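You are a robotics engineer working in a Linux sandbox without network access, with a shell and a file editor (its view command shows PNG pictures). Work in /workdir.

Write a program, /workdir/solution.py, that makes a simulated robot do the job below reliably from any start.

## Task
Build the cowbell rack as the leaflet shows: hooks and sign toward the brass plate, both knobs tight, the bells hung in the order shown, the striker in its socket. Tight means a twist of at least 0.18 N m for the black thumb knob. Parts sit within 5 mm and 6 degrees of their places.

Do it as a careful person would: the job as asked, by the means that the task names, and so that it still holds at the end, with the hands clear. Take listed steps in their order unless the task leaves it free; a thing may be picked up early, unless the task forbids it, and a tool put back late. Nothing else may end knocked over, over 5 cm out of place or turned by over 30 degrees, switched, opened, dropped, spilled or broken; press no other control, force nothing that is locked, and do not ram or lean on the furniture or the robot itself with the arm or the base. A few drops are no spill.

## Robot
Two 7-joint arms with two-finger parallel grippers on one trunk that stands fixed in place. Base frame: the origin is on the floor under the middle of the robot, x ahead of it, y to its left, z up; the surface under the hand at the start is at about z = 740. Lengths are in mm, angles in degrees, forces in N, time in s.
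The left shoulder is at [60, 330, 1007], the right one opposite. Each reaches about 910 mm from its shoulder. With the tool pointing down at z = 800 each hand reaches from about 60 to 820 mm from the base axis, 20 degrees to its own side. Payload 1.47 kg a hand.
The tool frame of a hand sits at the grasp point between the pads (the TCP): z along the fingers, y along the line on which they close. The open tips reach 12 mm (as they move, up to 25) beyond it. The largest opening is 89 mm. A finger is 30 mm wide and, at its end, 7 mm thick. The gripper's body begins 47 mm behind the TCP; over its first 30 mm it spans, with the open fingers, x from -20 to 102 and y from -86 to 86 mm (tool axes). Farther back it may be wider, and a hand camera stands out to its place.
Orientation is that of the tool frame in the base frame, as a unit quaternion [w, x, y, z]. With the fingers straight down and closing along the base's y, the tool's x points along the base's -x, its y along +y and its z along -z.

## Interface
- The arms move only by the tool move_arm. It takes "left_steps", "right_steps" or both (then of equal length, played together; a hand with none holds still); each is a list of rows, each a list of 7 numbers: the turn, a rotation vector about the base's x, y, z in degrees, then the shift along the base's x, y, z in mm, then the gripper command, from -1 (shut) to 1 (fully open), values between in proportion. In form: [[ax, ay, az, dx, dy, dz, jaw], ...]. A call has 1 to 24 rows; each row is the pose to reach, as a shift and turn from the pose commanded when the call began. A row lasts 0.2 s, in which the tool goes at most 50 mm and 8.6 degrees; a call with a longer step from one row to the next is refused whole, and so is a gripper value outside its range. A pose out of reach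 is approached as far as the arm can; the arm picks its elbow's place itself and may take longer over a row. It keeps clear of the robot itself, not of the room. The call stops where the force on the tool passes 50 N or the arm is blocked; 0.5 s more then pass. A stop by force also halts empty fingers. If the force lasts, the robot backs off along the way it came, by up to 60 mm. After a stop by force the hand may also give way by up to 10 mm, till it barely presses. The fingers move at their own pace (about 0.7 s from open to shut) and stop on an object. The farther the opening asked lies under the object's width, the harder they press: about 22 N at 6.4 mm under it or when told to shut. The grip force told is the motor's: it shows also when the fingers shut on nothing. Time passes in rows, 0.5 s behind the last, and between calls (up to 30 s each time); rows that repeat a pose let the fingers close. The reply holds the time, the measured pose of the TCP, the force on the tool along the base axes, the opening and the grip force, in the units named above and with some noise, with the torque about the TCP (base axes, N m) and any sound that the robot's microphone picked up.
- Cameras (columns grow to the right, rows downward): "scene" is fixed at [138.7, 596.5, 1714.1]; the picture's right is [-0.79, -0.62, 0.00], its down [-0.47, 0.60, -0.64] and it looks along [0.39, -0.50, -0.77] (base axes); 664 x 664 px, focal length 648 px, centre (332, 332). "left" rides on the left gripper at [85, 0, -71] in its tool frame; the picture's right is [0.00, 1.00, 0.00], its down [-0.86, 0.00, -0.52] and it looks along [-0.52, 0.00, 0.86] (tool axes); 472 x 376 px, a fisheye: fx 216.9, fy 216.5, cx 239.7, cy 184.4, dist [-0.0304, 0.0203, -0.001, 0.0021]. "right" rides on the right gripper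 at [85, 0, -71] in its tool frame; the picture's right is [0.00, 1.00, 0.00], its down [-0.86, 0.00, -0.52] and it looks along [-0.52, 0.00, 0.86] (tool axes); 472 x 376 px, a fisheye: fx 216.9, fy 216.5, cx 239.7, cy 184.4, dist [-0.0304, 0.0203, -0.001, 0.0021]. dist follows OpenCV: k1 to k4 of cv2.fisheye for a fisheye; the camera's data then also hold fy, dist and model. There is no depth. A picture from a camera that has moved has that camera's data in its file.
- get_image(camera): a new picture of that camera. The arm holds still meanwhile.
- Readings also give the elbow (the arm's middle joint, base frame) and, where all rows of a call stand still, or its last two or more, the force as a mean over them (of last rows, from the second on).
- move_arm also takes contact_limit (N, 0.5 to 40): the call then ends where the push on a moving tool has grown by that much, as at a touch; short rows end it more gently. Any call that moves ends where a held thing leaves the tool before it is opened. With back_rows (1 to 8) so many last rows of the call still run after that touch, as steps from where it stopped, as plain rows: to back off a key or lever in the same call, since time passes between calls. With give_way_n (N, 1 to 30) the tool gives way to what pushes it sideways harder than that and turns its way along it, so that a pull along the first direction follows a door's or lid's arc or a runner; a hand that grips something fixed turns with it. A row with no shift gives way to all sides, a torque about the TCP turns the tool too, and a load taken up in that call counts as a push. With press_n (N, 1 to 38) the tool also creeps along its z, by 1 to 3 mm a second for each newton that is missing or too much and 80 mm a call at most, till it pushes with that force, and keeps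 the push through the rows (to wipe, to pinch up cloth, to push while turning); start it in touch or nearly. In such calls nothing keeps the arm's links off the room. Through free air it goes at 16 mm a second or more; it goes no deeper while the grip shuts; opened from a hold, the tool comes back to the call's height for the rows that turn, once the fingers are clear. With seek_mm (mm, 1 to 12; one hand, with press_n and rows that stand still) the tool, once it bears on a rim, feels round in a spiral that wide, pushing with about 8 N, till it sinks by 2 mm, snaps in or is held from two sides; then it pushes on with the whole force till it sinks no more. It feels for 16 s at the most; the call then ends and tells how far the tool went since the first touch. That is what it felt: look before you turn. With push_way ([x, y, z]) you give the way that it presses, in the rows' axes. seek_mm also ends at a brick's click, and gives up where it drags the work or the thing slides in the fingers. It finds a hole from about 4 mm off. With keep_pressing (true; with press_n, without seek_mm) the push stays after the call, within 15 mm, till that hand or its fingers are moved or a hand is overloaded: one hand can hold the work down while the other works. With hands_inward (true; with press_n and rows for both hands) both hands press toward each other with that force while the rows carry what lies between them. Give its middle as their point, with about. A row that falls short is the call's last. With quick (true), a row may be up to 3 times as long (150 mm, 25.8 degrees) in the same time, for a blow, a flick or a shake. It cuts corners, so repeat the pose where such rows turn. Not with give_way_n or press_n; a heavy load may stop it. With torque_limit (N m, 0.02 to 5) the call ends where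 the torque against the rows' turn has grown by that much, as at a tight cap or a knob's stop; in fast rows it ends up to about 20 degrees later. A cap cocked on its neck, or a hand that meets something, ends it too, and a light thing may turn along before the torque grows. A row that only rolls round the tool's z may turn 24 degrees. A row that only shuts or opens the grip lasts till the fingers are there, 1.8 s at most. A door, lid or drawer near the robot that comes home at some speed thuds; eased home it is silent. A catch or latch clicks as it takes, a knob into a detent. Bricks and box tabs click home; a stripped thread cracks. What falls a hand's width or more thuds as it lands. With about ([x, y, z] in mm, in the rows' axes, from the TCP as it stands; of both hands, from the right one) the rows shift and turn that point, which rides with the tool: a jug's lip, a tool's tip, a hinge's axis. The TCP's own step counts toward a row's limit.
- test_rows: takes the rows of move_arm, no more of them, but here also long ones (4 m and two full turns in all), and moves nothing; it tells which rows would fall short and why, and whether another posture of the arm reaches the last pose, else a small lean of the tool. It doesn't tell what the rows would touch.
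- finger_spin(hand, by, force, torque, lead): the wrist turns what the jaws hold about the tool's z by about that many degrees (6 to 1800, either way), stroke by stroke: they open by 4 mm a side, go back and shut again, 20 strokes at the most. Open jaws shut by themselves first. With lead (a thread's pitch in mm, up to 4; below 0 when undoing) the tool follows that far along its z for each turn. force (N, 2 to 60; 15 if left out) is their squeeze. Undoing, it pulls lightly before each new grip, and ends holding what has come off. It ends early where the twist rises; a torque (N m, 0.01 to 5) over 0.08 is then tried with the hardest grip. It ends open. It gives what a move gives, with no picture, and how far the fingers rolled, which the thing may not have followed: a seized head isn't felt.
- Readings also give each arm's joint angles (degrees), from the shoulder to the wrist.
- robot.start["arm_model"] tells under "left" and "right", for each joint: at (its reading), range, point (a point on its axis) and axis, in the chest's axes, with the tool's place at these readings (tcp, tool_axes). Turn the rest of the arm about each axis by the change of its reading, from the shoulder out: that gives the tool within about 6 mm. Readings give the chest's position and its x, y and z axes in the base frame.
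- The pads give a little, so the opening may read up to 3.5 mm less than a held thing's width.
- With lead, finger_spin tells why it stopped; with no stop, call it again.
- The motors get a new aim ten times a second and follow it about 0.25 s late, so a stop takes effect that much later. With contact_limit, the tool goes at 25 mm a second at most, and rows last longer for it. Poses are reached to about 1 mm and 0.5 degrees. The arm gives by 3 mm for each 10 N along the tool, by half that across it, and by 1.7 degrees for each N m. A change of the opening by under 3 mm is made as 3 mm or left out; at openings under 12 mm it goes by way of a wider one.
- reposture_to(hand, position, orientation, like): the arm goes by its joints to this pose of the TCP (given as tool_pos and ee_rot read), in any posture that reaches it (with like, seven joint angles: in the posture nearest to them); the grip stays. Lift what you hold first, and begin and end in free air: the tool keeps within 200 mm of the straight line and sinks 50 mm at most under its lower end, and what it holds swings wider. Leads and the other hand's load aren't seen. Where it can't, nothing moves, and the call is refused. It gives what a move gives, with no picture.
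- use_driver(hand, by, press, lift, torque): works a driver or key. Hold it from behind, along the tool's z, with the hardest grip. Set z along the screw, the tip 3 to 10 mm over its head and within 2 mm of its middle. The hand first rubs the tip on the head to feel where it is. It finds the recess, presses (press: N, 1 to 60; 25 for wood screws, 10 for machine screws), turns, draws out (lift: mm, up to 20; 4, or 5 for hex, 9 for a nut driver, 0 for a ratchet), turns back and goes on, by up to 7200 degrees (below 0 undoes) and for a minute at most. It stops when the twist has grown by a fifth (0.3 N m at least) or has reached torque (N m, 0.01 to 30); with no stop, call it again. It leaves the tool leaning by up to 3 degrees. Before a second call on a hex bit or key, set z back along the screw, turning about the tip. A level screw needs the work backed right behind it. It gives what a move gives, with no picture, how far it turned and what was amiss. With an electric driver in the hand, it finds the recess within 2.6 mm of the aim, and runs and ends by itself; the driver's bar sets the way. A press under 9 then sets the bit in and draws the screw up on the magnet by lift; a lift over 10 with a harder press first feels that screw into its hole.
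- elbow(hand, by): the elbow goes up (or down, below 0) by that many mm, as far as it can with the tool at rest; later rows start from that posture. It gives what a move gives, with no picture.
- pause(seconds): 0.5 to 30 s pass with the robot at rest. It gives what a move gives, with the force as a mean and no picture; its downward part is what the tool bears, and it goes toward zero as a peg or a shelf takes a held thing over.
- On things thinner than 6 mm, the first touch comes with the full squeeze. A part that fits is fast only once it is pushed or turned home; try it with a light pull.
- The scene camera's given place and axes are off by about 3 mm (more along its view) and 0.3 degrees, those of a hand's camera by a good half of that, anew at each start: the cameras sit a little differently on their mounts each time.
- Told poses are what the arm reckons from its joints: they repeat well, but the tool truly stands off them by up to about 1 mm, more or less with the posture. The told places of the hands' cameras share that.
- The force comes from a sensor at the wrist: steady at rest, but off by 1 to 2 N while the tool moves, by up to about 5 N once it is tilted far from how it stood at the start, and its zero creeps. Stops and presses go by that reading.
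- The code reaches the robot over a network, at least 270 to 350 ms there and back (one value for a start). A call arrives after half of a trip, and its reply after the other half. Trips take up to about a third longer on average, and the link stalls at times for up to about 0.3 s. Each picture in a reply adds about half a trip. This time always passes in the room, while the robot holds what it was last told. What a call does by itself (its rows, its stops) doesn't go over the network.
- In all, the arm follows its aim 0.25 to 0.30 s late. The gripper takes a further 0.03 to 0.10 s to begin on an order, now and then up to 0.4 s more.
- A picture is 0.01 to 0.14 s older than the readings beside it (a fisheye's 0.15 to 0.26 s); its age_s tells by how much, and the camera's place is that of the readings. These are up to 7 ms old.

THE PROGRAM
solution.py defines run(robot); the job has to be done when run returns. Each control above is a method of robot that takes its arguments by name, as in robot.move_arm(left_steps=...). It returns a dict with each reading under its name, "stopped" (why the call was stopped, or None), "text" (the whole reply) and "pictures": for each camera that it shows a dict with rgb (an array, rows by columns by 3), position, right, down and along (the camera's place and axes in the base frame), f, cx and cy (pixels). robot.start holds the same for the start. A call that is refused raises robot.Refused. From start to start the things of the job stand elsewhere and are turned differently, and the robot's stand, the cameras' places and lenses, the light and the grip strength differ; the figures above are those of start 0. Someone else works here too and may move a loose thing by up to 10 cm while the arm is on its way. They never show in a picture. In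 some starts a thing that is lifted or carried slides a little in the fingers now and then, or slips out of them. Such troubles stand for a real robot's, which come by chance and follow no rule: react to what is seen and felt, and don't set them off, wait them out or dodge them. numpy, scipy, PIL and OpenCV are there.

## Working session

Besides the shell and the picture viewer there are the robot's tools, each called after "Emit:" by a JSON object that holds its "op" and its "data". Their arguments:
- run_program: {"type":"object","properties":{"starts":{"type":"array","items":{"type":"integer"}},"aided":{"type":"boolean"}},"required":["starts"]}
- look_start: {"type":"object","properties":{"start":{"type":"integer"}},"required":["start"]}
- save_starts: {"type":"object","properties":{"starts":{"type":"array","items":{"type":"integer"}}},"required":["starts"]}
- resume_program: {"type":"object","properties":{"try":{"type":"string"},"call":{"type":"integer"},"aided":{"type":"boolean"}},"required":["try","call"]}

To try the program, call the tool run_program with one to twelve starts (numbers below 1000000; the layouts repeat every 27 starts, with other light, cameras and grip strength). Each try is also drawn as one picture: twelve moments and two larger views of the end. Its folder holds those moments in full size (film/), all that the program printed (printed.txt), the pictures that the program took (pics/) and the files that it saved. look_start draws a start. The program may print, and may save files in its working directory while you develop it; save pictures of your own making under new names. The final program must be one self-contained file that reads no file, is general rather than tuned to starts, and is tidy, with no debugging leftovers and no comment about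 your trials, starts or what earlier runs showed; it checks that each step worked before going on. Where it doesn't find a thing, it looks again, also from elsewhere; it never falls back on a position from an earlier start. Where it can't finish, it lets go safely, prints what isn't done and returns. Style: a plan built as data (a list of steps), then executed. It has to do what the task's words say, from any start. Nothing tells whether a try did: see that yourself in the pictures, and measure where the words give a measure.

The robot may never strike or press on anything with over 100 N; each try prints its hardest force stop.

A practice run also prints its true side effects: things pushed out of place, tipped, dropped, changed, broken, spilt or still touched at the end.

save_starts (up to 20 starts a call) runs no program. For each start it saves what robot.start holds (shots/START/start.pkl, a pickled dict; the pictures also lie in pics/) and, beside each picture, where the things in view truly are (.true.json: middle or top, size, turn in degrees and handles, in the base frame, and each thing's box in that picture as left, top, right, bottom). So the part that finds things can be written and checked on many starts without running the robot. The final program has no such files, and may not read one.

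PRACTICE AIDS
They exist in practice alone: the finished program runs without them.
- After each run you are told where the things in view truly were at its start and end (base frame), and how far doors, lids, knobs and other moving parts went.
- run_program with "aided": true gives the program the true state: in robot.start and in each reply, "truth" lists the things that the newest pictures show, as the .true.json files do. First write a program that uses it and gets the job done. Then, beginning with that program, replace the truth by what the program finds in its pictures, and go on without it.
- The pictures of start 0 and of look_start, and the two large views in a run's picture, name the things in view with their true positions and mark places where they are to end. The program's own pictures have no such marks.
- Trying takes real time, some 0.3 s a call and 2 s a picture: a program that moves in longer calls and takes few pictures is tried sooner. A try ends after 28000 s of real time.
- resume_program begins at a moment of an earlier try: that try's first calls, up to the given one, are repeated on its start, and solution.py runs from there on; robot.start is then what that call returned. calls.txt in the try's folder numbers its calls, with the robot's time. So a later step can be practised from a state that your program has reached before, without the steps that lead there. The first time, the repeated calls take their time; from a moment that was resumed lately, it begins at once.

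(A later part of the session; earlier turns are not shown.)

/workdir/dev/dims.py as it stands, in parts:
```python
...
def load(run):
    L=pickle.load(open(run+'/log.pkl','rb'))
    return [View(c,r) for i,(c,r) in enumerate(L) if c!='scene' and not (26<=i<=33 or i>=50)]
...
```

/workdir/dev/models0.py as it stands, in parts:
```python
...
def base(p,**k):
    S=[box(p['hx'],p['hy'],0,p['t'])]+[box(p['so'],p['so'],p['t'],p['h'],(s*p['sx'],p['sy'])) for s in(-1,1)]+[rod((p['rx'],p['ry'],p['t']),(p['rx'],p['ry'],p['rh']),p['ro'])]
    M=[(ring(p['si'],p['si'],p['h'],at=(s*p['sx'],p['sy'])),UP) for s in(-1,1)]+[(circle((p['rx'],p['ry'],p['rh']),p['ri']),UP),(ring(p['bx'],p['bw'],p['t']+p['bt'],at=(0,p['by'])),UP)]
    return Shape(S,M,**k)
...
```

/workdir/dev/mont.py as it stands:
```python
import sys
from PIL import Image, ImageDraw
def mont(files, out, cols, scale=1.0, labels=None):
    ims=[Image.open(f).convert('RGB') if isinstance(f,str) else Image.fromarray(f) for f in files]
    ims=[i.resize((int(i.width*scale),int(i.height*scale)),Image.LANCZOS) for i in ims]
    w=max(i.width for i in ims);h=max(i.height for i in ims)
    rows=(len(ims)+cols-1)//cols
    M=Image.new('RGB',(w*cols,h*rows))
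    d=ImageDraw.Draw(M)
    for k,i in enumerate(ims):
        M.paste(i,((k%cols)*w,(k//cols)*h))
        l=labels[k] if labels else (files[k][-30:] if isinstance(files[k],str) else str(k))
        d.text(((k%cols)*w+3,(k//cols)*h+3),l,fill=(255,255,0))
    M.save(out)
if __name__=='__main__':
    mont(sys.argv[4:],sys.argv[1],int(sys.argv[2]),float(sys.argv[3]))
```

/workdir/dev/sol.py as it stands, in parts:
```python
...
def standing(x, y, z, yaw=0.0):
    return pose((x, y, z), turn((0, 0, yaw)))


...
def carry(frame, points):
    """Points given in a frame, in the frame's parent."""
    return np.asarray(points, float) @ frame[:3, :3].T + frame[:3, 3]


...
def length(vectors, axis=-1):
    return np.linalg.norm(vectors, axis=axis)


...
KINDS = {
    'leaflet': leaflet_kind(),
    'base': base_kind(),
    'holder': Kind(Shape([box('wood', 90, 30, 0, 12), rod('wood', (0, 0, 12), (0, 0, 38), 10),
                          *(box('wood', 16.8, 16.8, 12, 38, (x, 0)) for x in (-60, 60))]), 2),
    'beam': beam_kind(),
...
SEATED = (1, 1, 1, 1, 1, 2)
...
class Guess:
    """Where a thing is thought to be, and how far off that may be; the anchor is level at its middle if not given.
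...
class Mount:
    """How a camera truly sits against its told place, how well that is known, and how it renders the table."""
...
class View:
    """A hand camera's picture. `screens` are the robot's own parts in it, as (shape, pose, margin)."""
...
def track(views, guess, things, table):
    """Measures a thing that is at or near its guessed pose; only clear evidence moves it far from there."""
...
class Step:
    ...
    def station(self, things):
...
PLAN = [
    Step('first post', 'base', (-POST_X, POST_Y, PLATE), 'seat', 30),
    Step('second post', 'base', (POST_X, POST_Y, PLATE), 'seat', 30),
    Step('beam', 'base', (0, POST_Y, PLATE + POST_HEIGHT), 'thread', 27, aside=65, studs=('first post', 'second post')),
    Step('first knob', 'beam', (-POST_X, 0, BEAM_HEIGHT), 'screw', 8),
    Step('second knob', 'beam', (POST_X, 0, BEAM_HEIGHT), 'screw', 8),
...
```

View /tmp/m1.png

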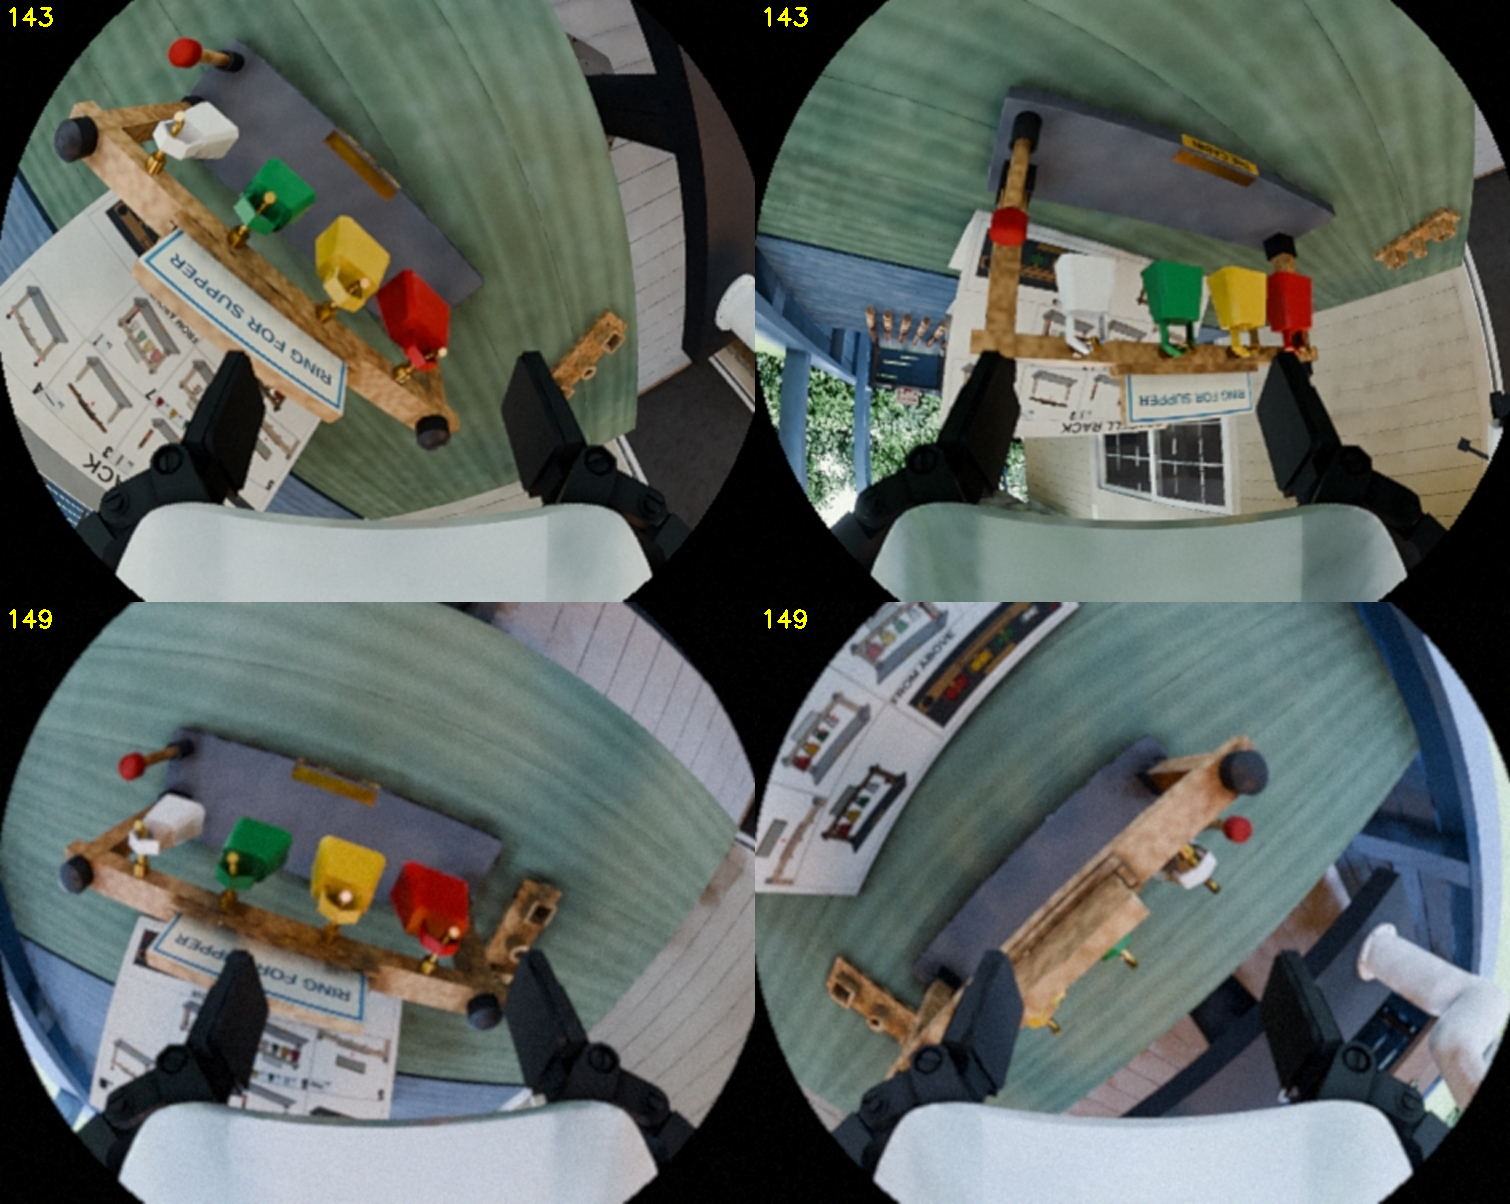

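View /tmp/m2.png

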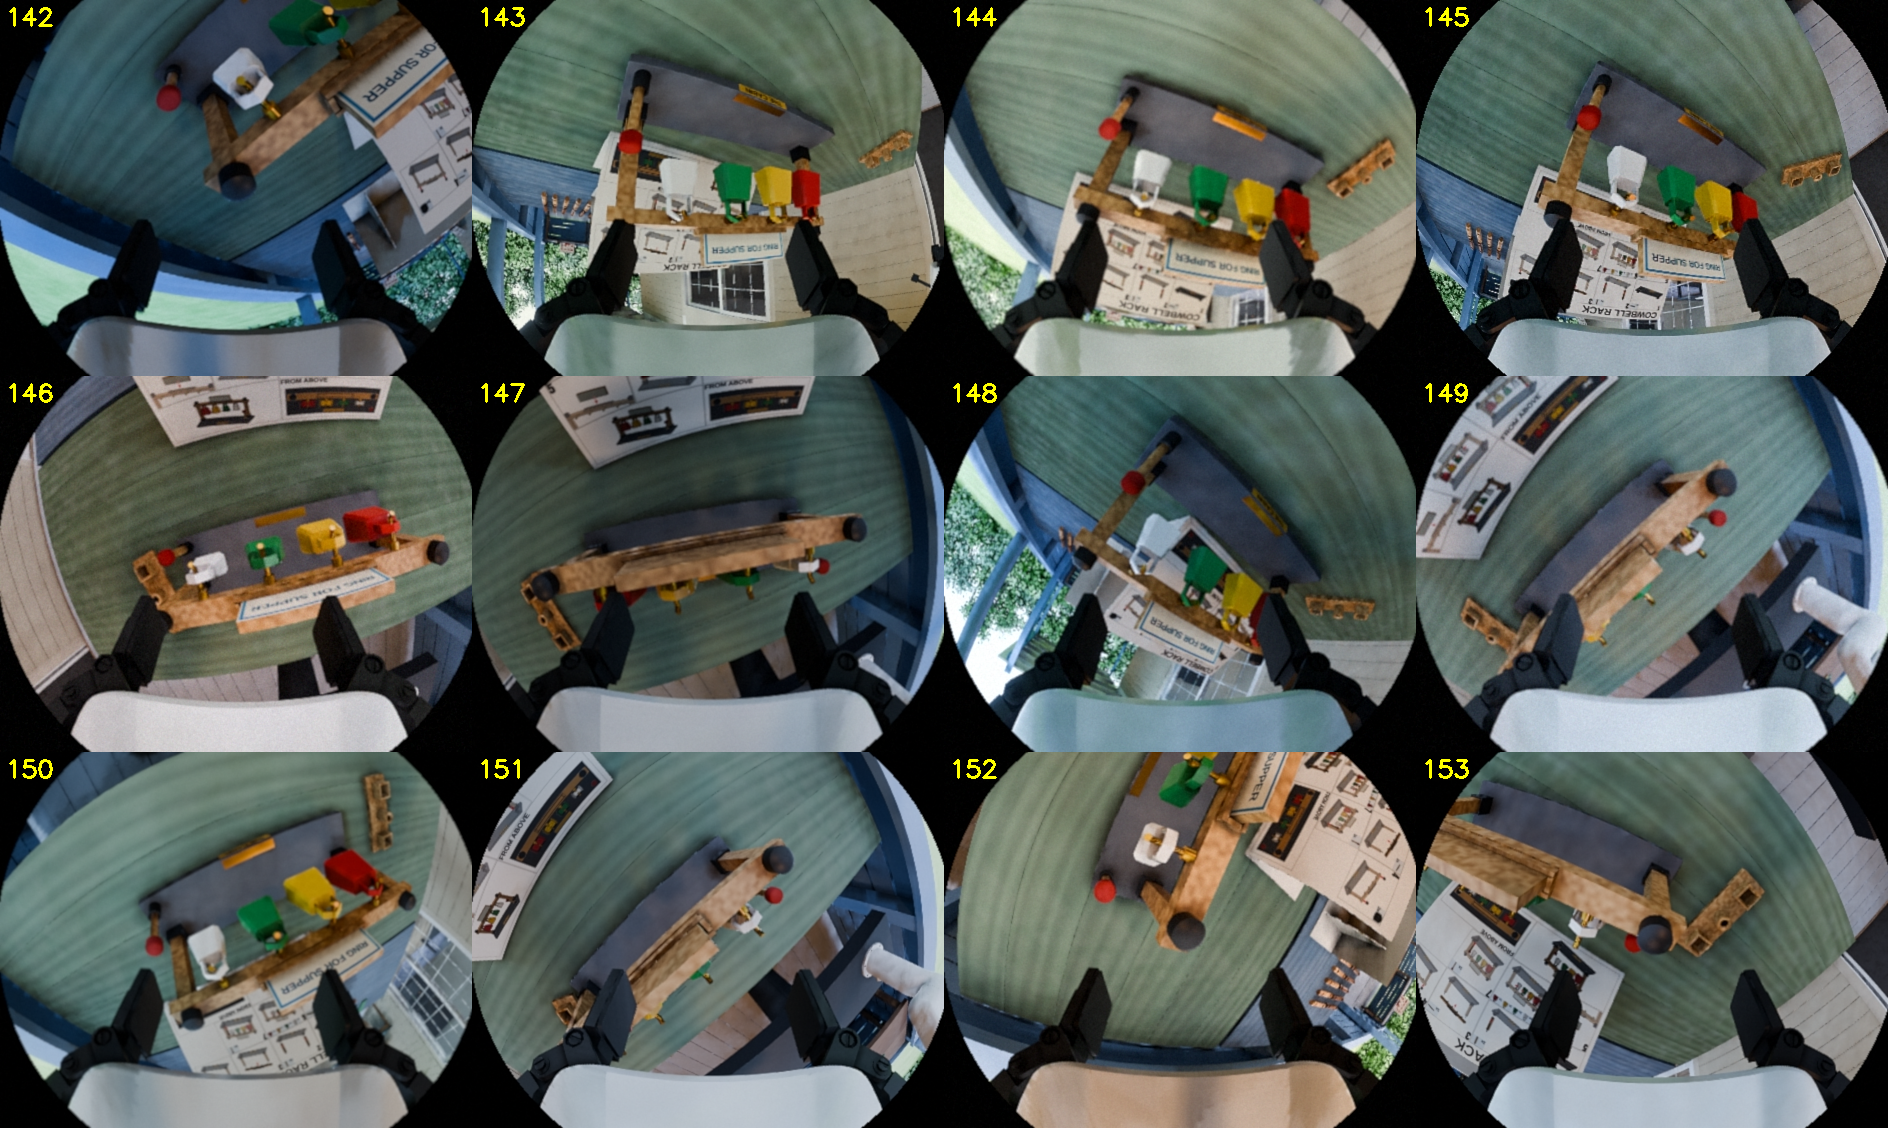

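```bash
cd /workdir; cat > dev/t_end.py <<'EOF'
from data import *
import glob,json
from PIL import Image
# base(x,y,yaw), posts, beam, sign, bells r y g w, striker, knobs
E={142:[(640,-126,-86),(674,-291),(650,43),(641,-125),(662,-123),(618,-16),(624,-90),(628,-163),(633,-237),(609,-301),(673,-291),(650,43)],
143:[(651,-169,-76),(713,-327),(633,-1),(652,-169),(673,-163),None,(630,-136),(647,-208),(665,-280),(650,-348),(712,-327),None],
144:[(658,58,-91),(677,-110),(682,225),(657,58),(679,58),(644,169),(644,95),(642,21),(640,-53),(612,-115),(677,-110),(681,225)],
145:[(672,-81,-84),(710,-246),(677,88),(672,-82),(694,-79),(647,27),(654,-47),(661,-120),(668,-194),(645,-258),(677,88),(710,-246)],
146:[(639,-81,87),(626,88),(609,-248),(640,-81),(619,-81),(651,-192),(655,-119),(657,-45),(662,29),(691,89),(610,-248),(627,88)],
147:[(650,12,-103),(635,-156),(708,171),(651,12),(672,9),(660,124),(644,52),(628,-20),(612,-93),(569,-148),(707,171),(634,-156)],
148:[(643,54,-93),(657,-115),(673,221),(644,53),(666,51),(636,164),(630,90),(627,16),(623,-58),(592,-117),(672,221),(657,-115)],
149:[(602,8,-92),(620,-160),(629,175),(603,9),(625,8),None,(588,46),(588,-28),(584,-102),(554,-164),(619,-160),(628,175)],
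150:[(667,9,-88),(694,-159),(682,177),(666,8),(688,9),(649,118),(648,44),(652,-30),(653,-103),(629,-166),(694,-159),(682,177)],
151:[(617,76,-91),(635,-92),(643,243),(616,76),(638,77),(604,187),(602,114),(600,40),(598,-34),(570,-96),(635,-92),(642,243)],
152:[(662,-239,-85),(699,-405),(670,-70),(663,-239),(685,-236),(639,-129),(647,-203),(652,-277),(658,-351),(634,-416),(699,-405),(670,-70)],
153:[(636,9,102),(649,-160),(581,169),(637,10),(615,6),(673,-96),(660,-23),(645,49),(627,121),(644,187),(650,-160),(582,170)]}
N=['post','post','beam','sign','red bell','yellow bell','green bell','white bell','striker','knob','knob']
for s,e in E.items():
    T={'base':standing(*e[0][:2],740,e[0][2])}
    for st in PLAN: T[st.part]=st.station(T).frame
    M={n:carry(f,KINDS[n].shape.middle)[:2] for n,f in T.items()}
    d=[(min(length(m-p) for k,m in M.items() if k.endswith(n)),n) for n,p in zip(N,e[1:]) if p]
    print(s,'worst %.1f %s'%max(d),end='; ')
    if None in e:
        V=[]
        for f in sorted(glob.glob(f'/workdir/runs/029_start{s}/pics/*.png'))[-3:]:
            j=json.load(open(f[:-4]+'.json'));j['rgb']=np.array(Image.open(f).convert('RGB'));V.append(View(j,Mount(),[]))
        tb=np.array([(300,-700),(1100,700.)])
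        for n in ('red bell','yellow bell','first knob','second knob'):
            F,sc=track(V,Guess(n,T[n],SEATED),T,tb);print(n,round(sc,2),(carry(F,KINDS[n].shape.middle)-carry(T[n],KINDS[n].shape.middle)).round(1),end=' ')
    print()
EOF
python dev/t_end.py; awk '{print $1,$2,$4}' runs/029_start144/calls.txt | grep -n "get_image\|spin" | awk '{printf "%s:%s%s ",$1,$2,($3=="finger_spin"?"S":"")}' | cut -c1-1800
```

```text
142 worst 1.5 sign; 
143 worst 2.3 yellow bell; red bell 0.75 [1.4 0.5 0.1] yellow bell 0.7 [1.  0.2 0.3] first knob 0.64 [ 0.5 -0.5 -0.7] second knob 0.67 [-1.  -0.5 -1. ] 
144 worst 2.3 knob; 
145 worst 1.8 post; 
146 worst 3.3 yellow bell; 
147 worst 2.5 knob; 
148 worst 2.5 red bell; 
149 worst 2.2 knob; red bell 0.58 [-0.7  1.3 -0.7] yellow bell 0.67 [-1.5  0.6 -0.8] first knob 0.56 [-1.1  0.3 -0.6] second knob 0.63 [ 0.4  0.5 -0.4] 
150 worst 3.4 yellow bell; 
151 worst 2.5 white bell; 
152 worst 2.9 yellow bell; 
153 worst 3.0 knob; 
6:6:15.9 9:9:23.1 11:11:28.5 14:14:35.6 18:18:49.9 21:21:56.9 23:23:62.3 26:26:69.2 33:33:121.4 40:40:138.7 43:43:148.8 47:47:161.4 54:54:177.8 57:57:187.8 61:61:200.6 68:68:219.0 71:71:227.9 77:77:258.4 82:82:268.5 86:86:275.0 91:91:284.6 96:96:298.6 102:102:317.1 107:107:327.0 112:112:337.9 117:117:346.9 123:123:363.2 128:128:376.2 133:133:384.7 135:135:388.4 152:152:418.6 155:155:426.4 160:160:441.1 165:165:449.1 168:168:455.2 171:171:522.7S 172:172:583.5S 173:173:617.5S 176:176:620.7 181:181:636.2 188:188:657.0 193:193:665.5 196:196:672.4 199:199:738.7S 200:200:800.6S 201:201:833.7S 204:204:837.0 208:208:848.1 213:213:863.5 218:218:872.0 221:221:880.8 228:228:894.5 232:232:903.6 236:236:914.5 241:241:923.2 245:245:933.0 251:251:944.0 255:255:955.0 262:262:978.4 267:267:987.0 271:271:995.7 274:274:1004.9 277:277:1026.3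 282:282:1035.2 287:287:1050.7 292:292:1059.0 300:300:1078.6 305:305:1086.6 308:308:1093.5 314:314:1104.3 319:319:1116.2 324:324:1133.2 329:329:1141.9 333:333:1152.1 339:339:1163.2 345:345:1181.4 350:350:1198.5 355:355:1207.5 359:359:1217.4 365:365:1228.1 371:371:1247.5 376:376:1264.2 381:381:1272.1 386:386:1288.5 391:391:1298.1 395:395:1306.4 398:398:1312.6 400:400:1315.9 
```

View /workdir/runs/029_start144/film.png

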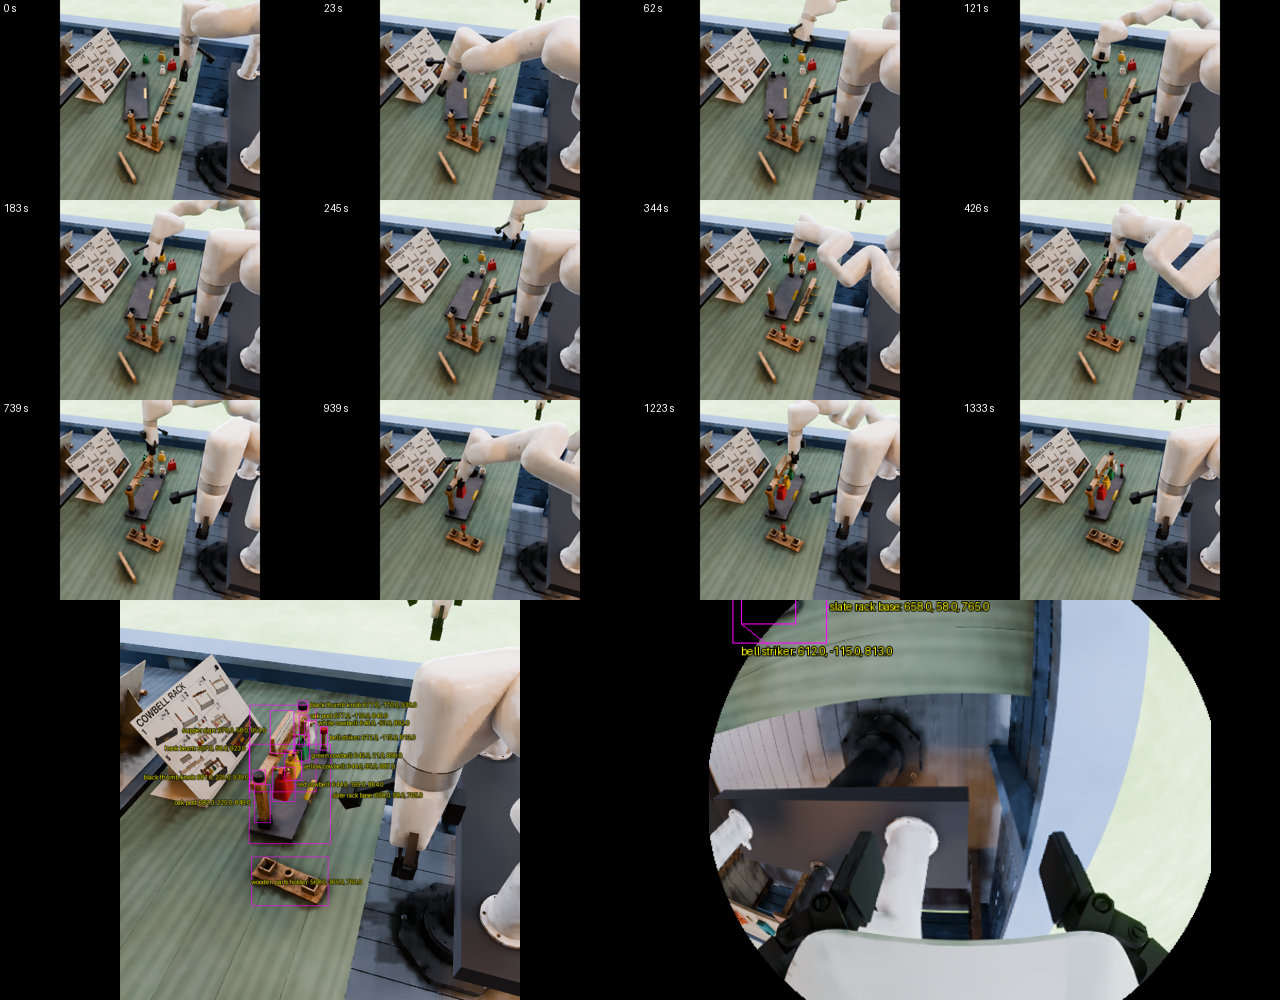

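```bash
cd /workdir; python - <<'EOF'
import cv2,glob,numpy as np
F=[f for f in sorted(glob.glob('runs/029_start144/pics/*.png')) if int(f.split('/')[-1][:3])>0]
C=[int(l.split()[0]) for l in open('runs/029_start144/calls.txt') if 'get_image' in l]
print(len(F),len(C))
r=[]
for f,c in zip(F[-len(C):],C):
    if 262<=c<=300:
        im=cv2.imread(f);cv2.putText(im,str(c),(5,25),0,.8,(0,255,255),2);r.append(im)
r=(r+[r[0]*0]*8)[:8]
cv2.imwrite('/tmp/m.png',np.vstack([np.hstack(r[:4]),np.hstack(r[4:])]))
EOF
cmp solution.py v/solution_batch029.py && echo "solution.py is the tested version"
```

```text
82 82
solution.py is the tested version
```

View /tmp/m.png

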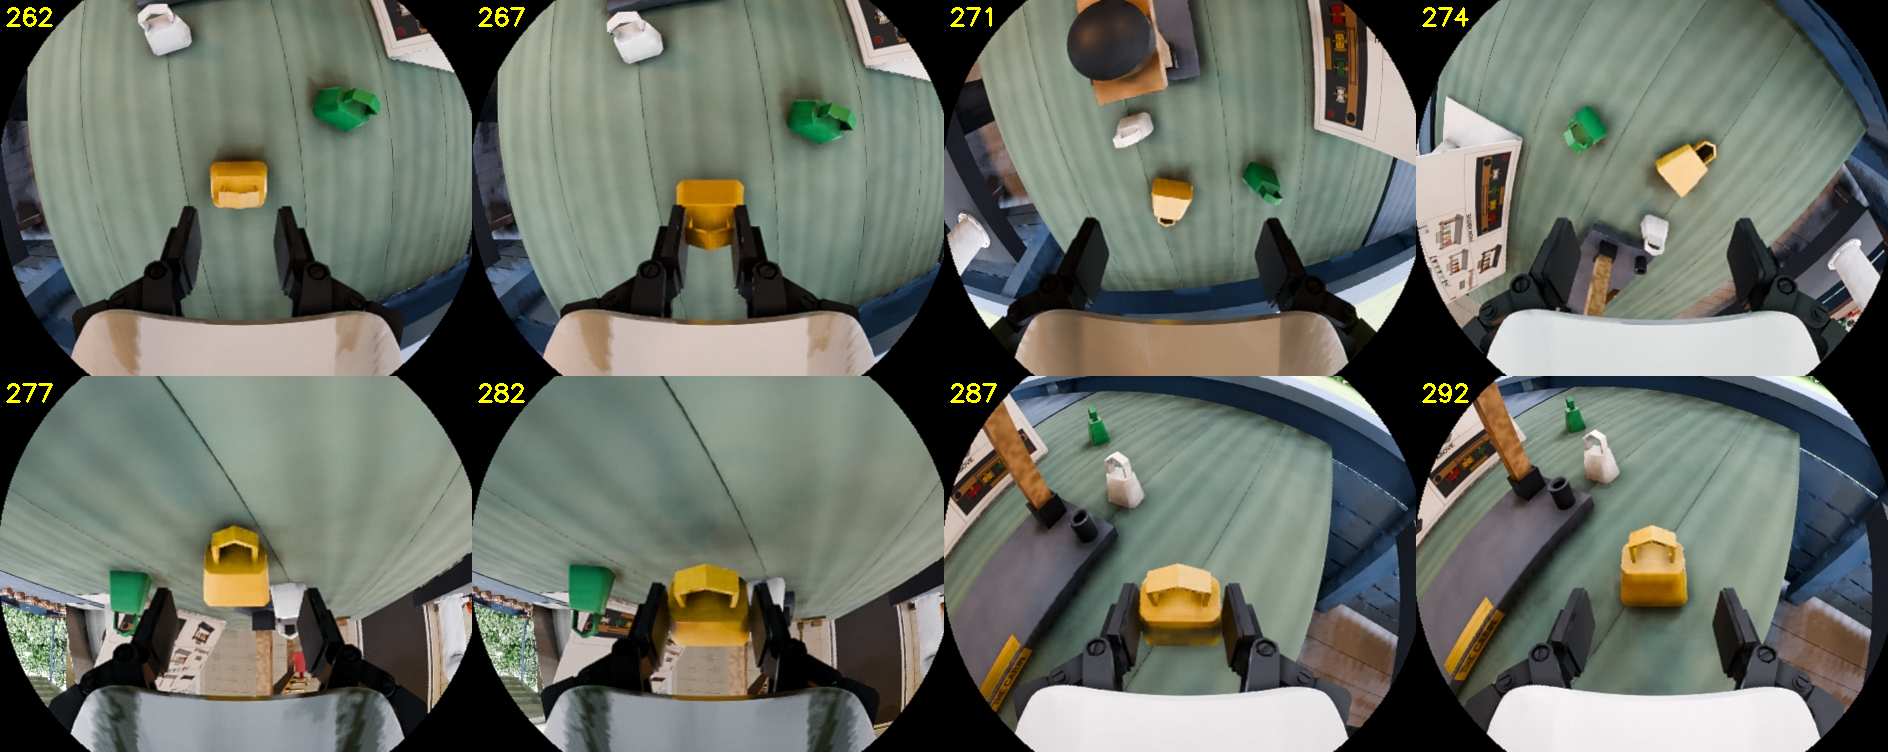

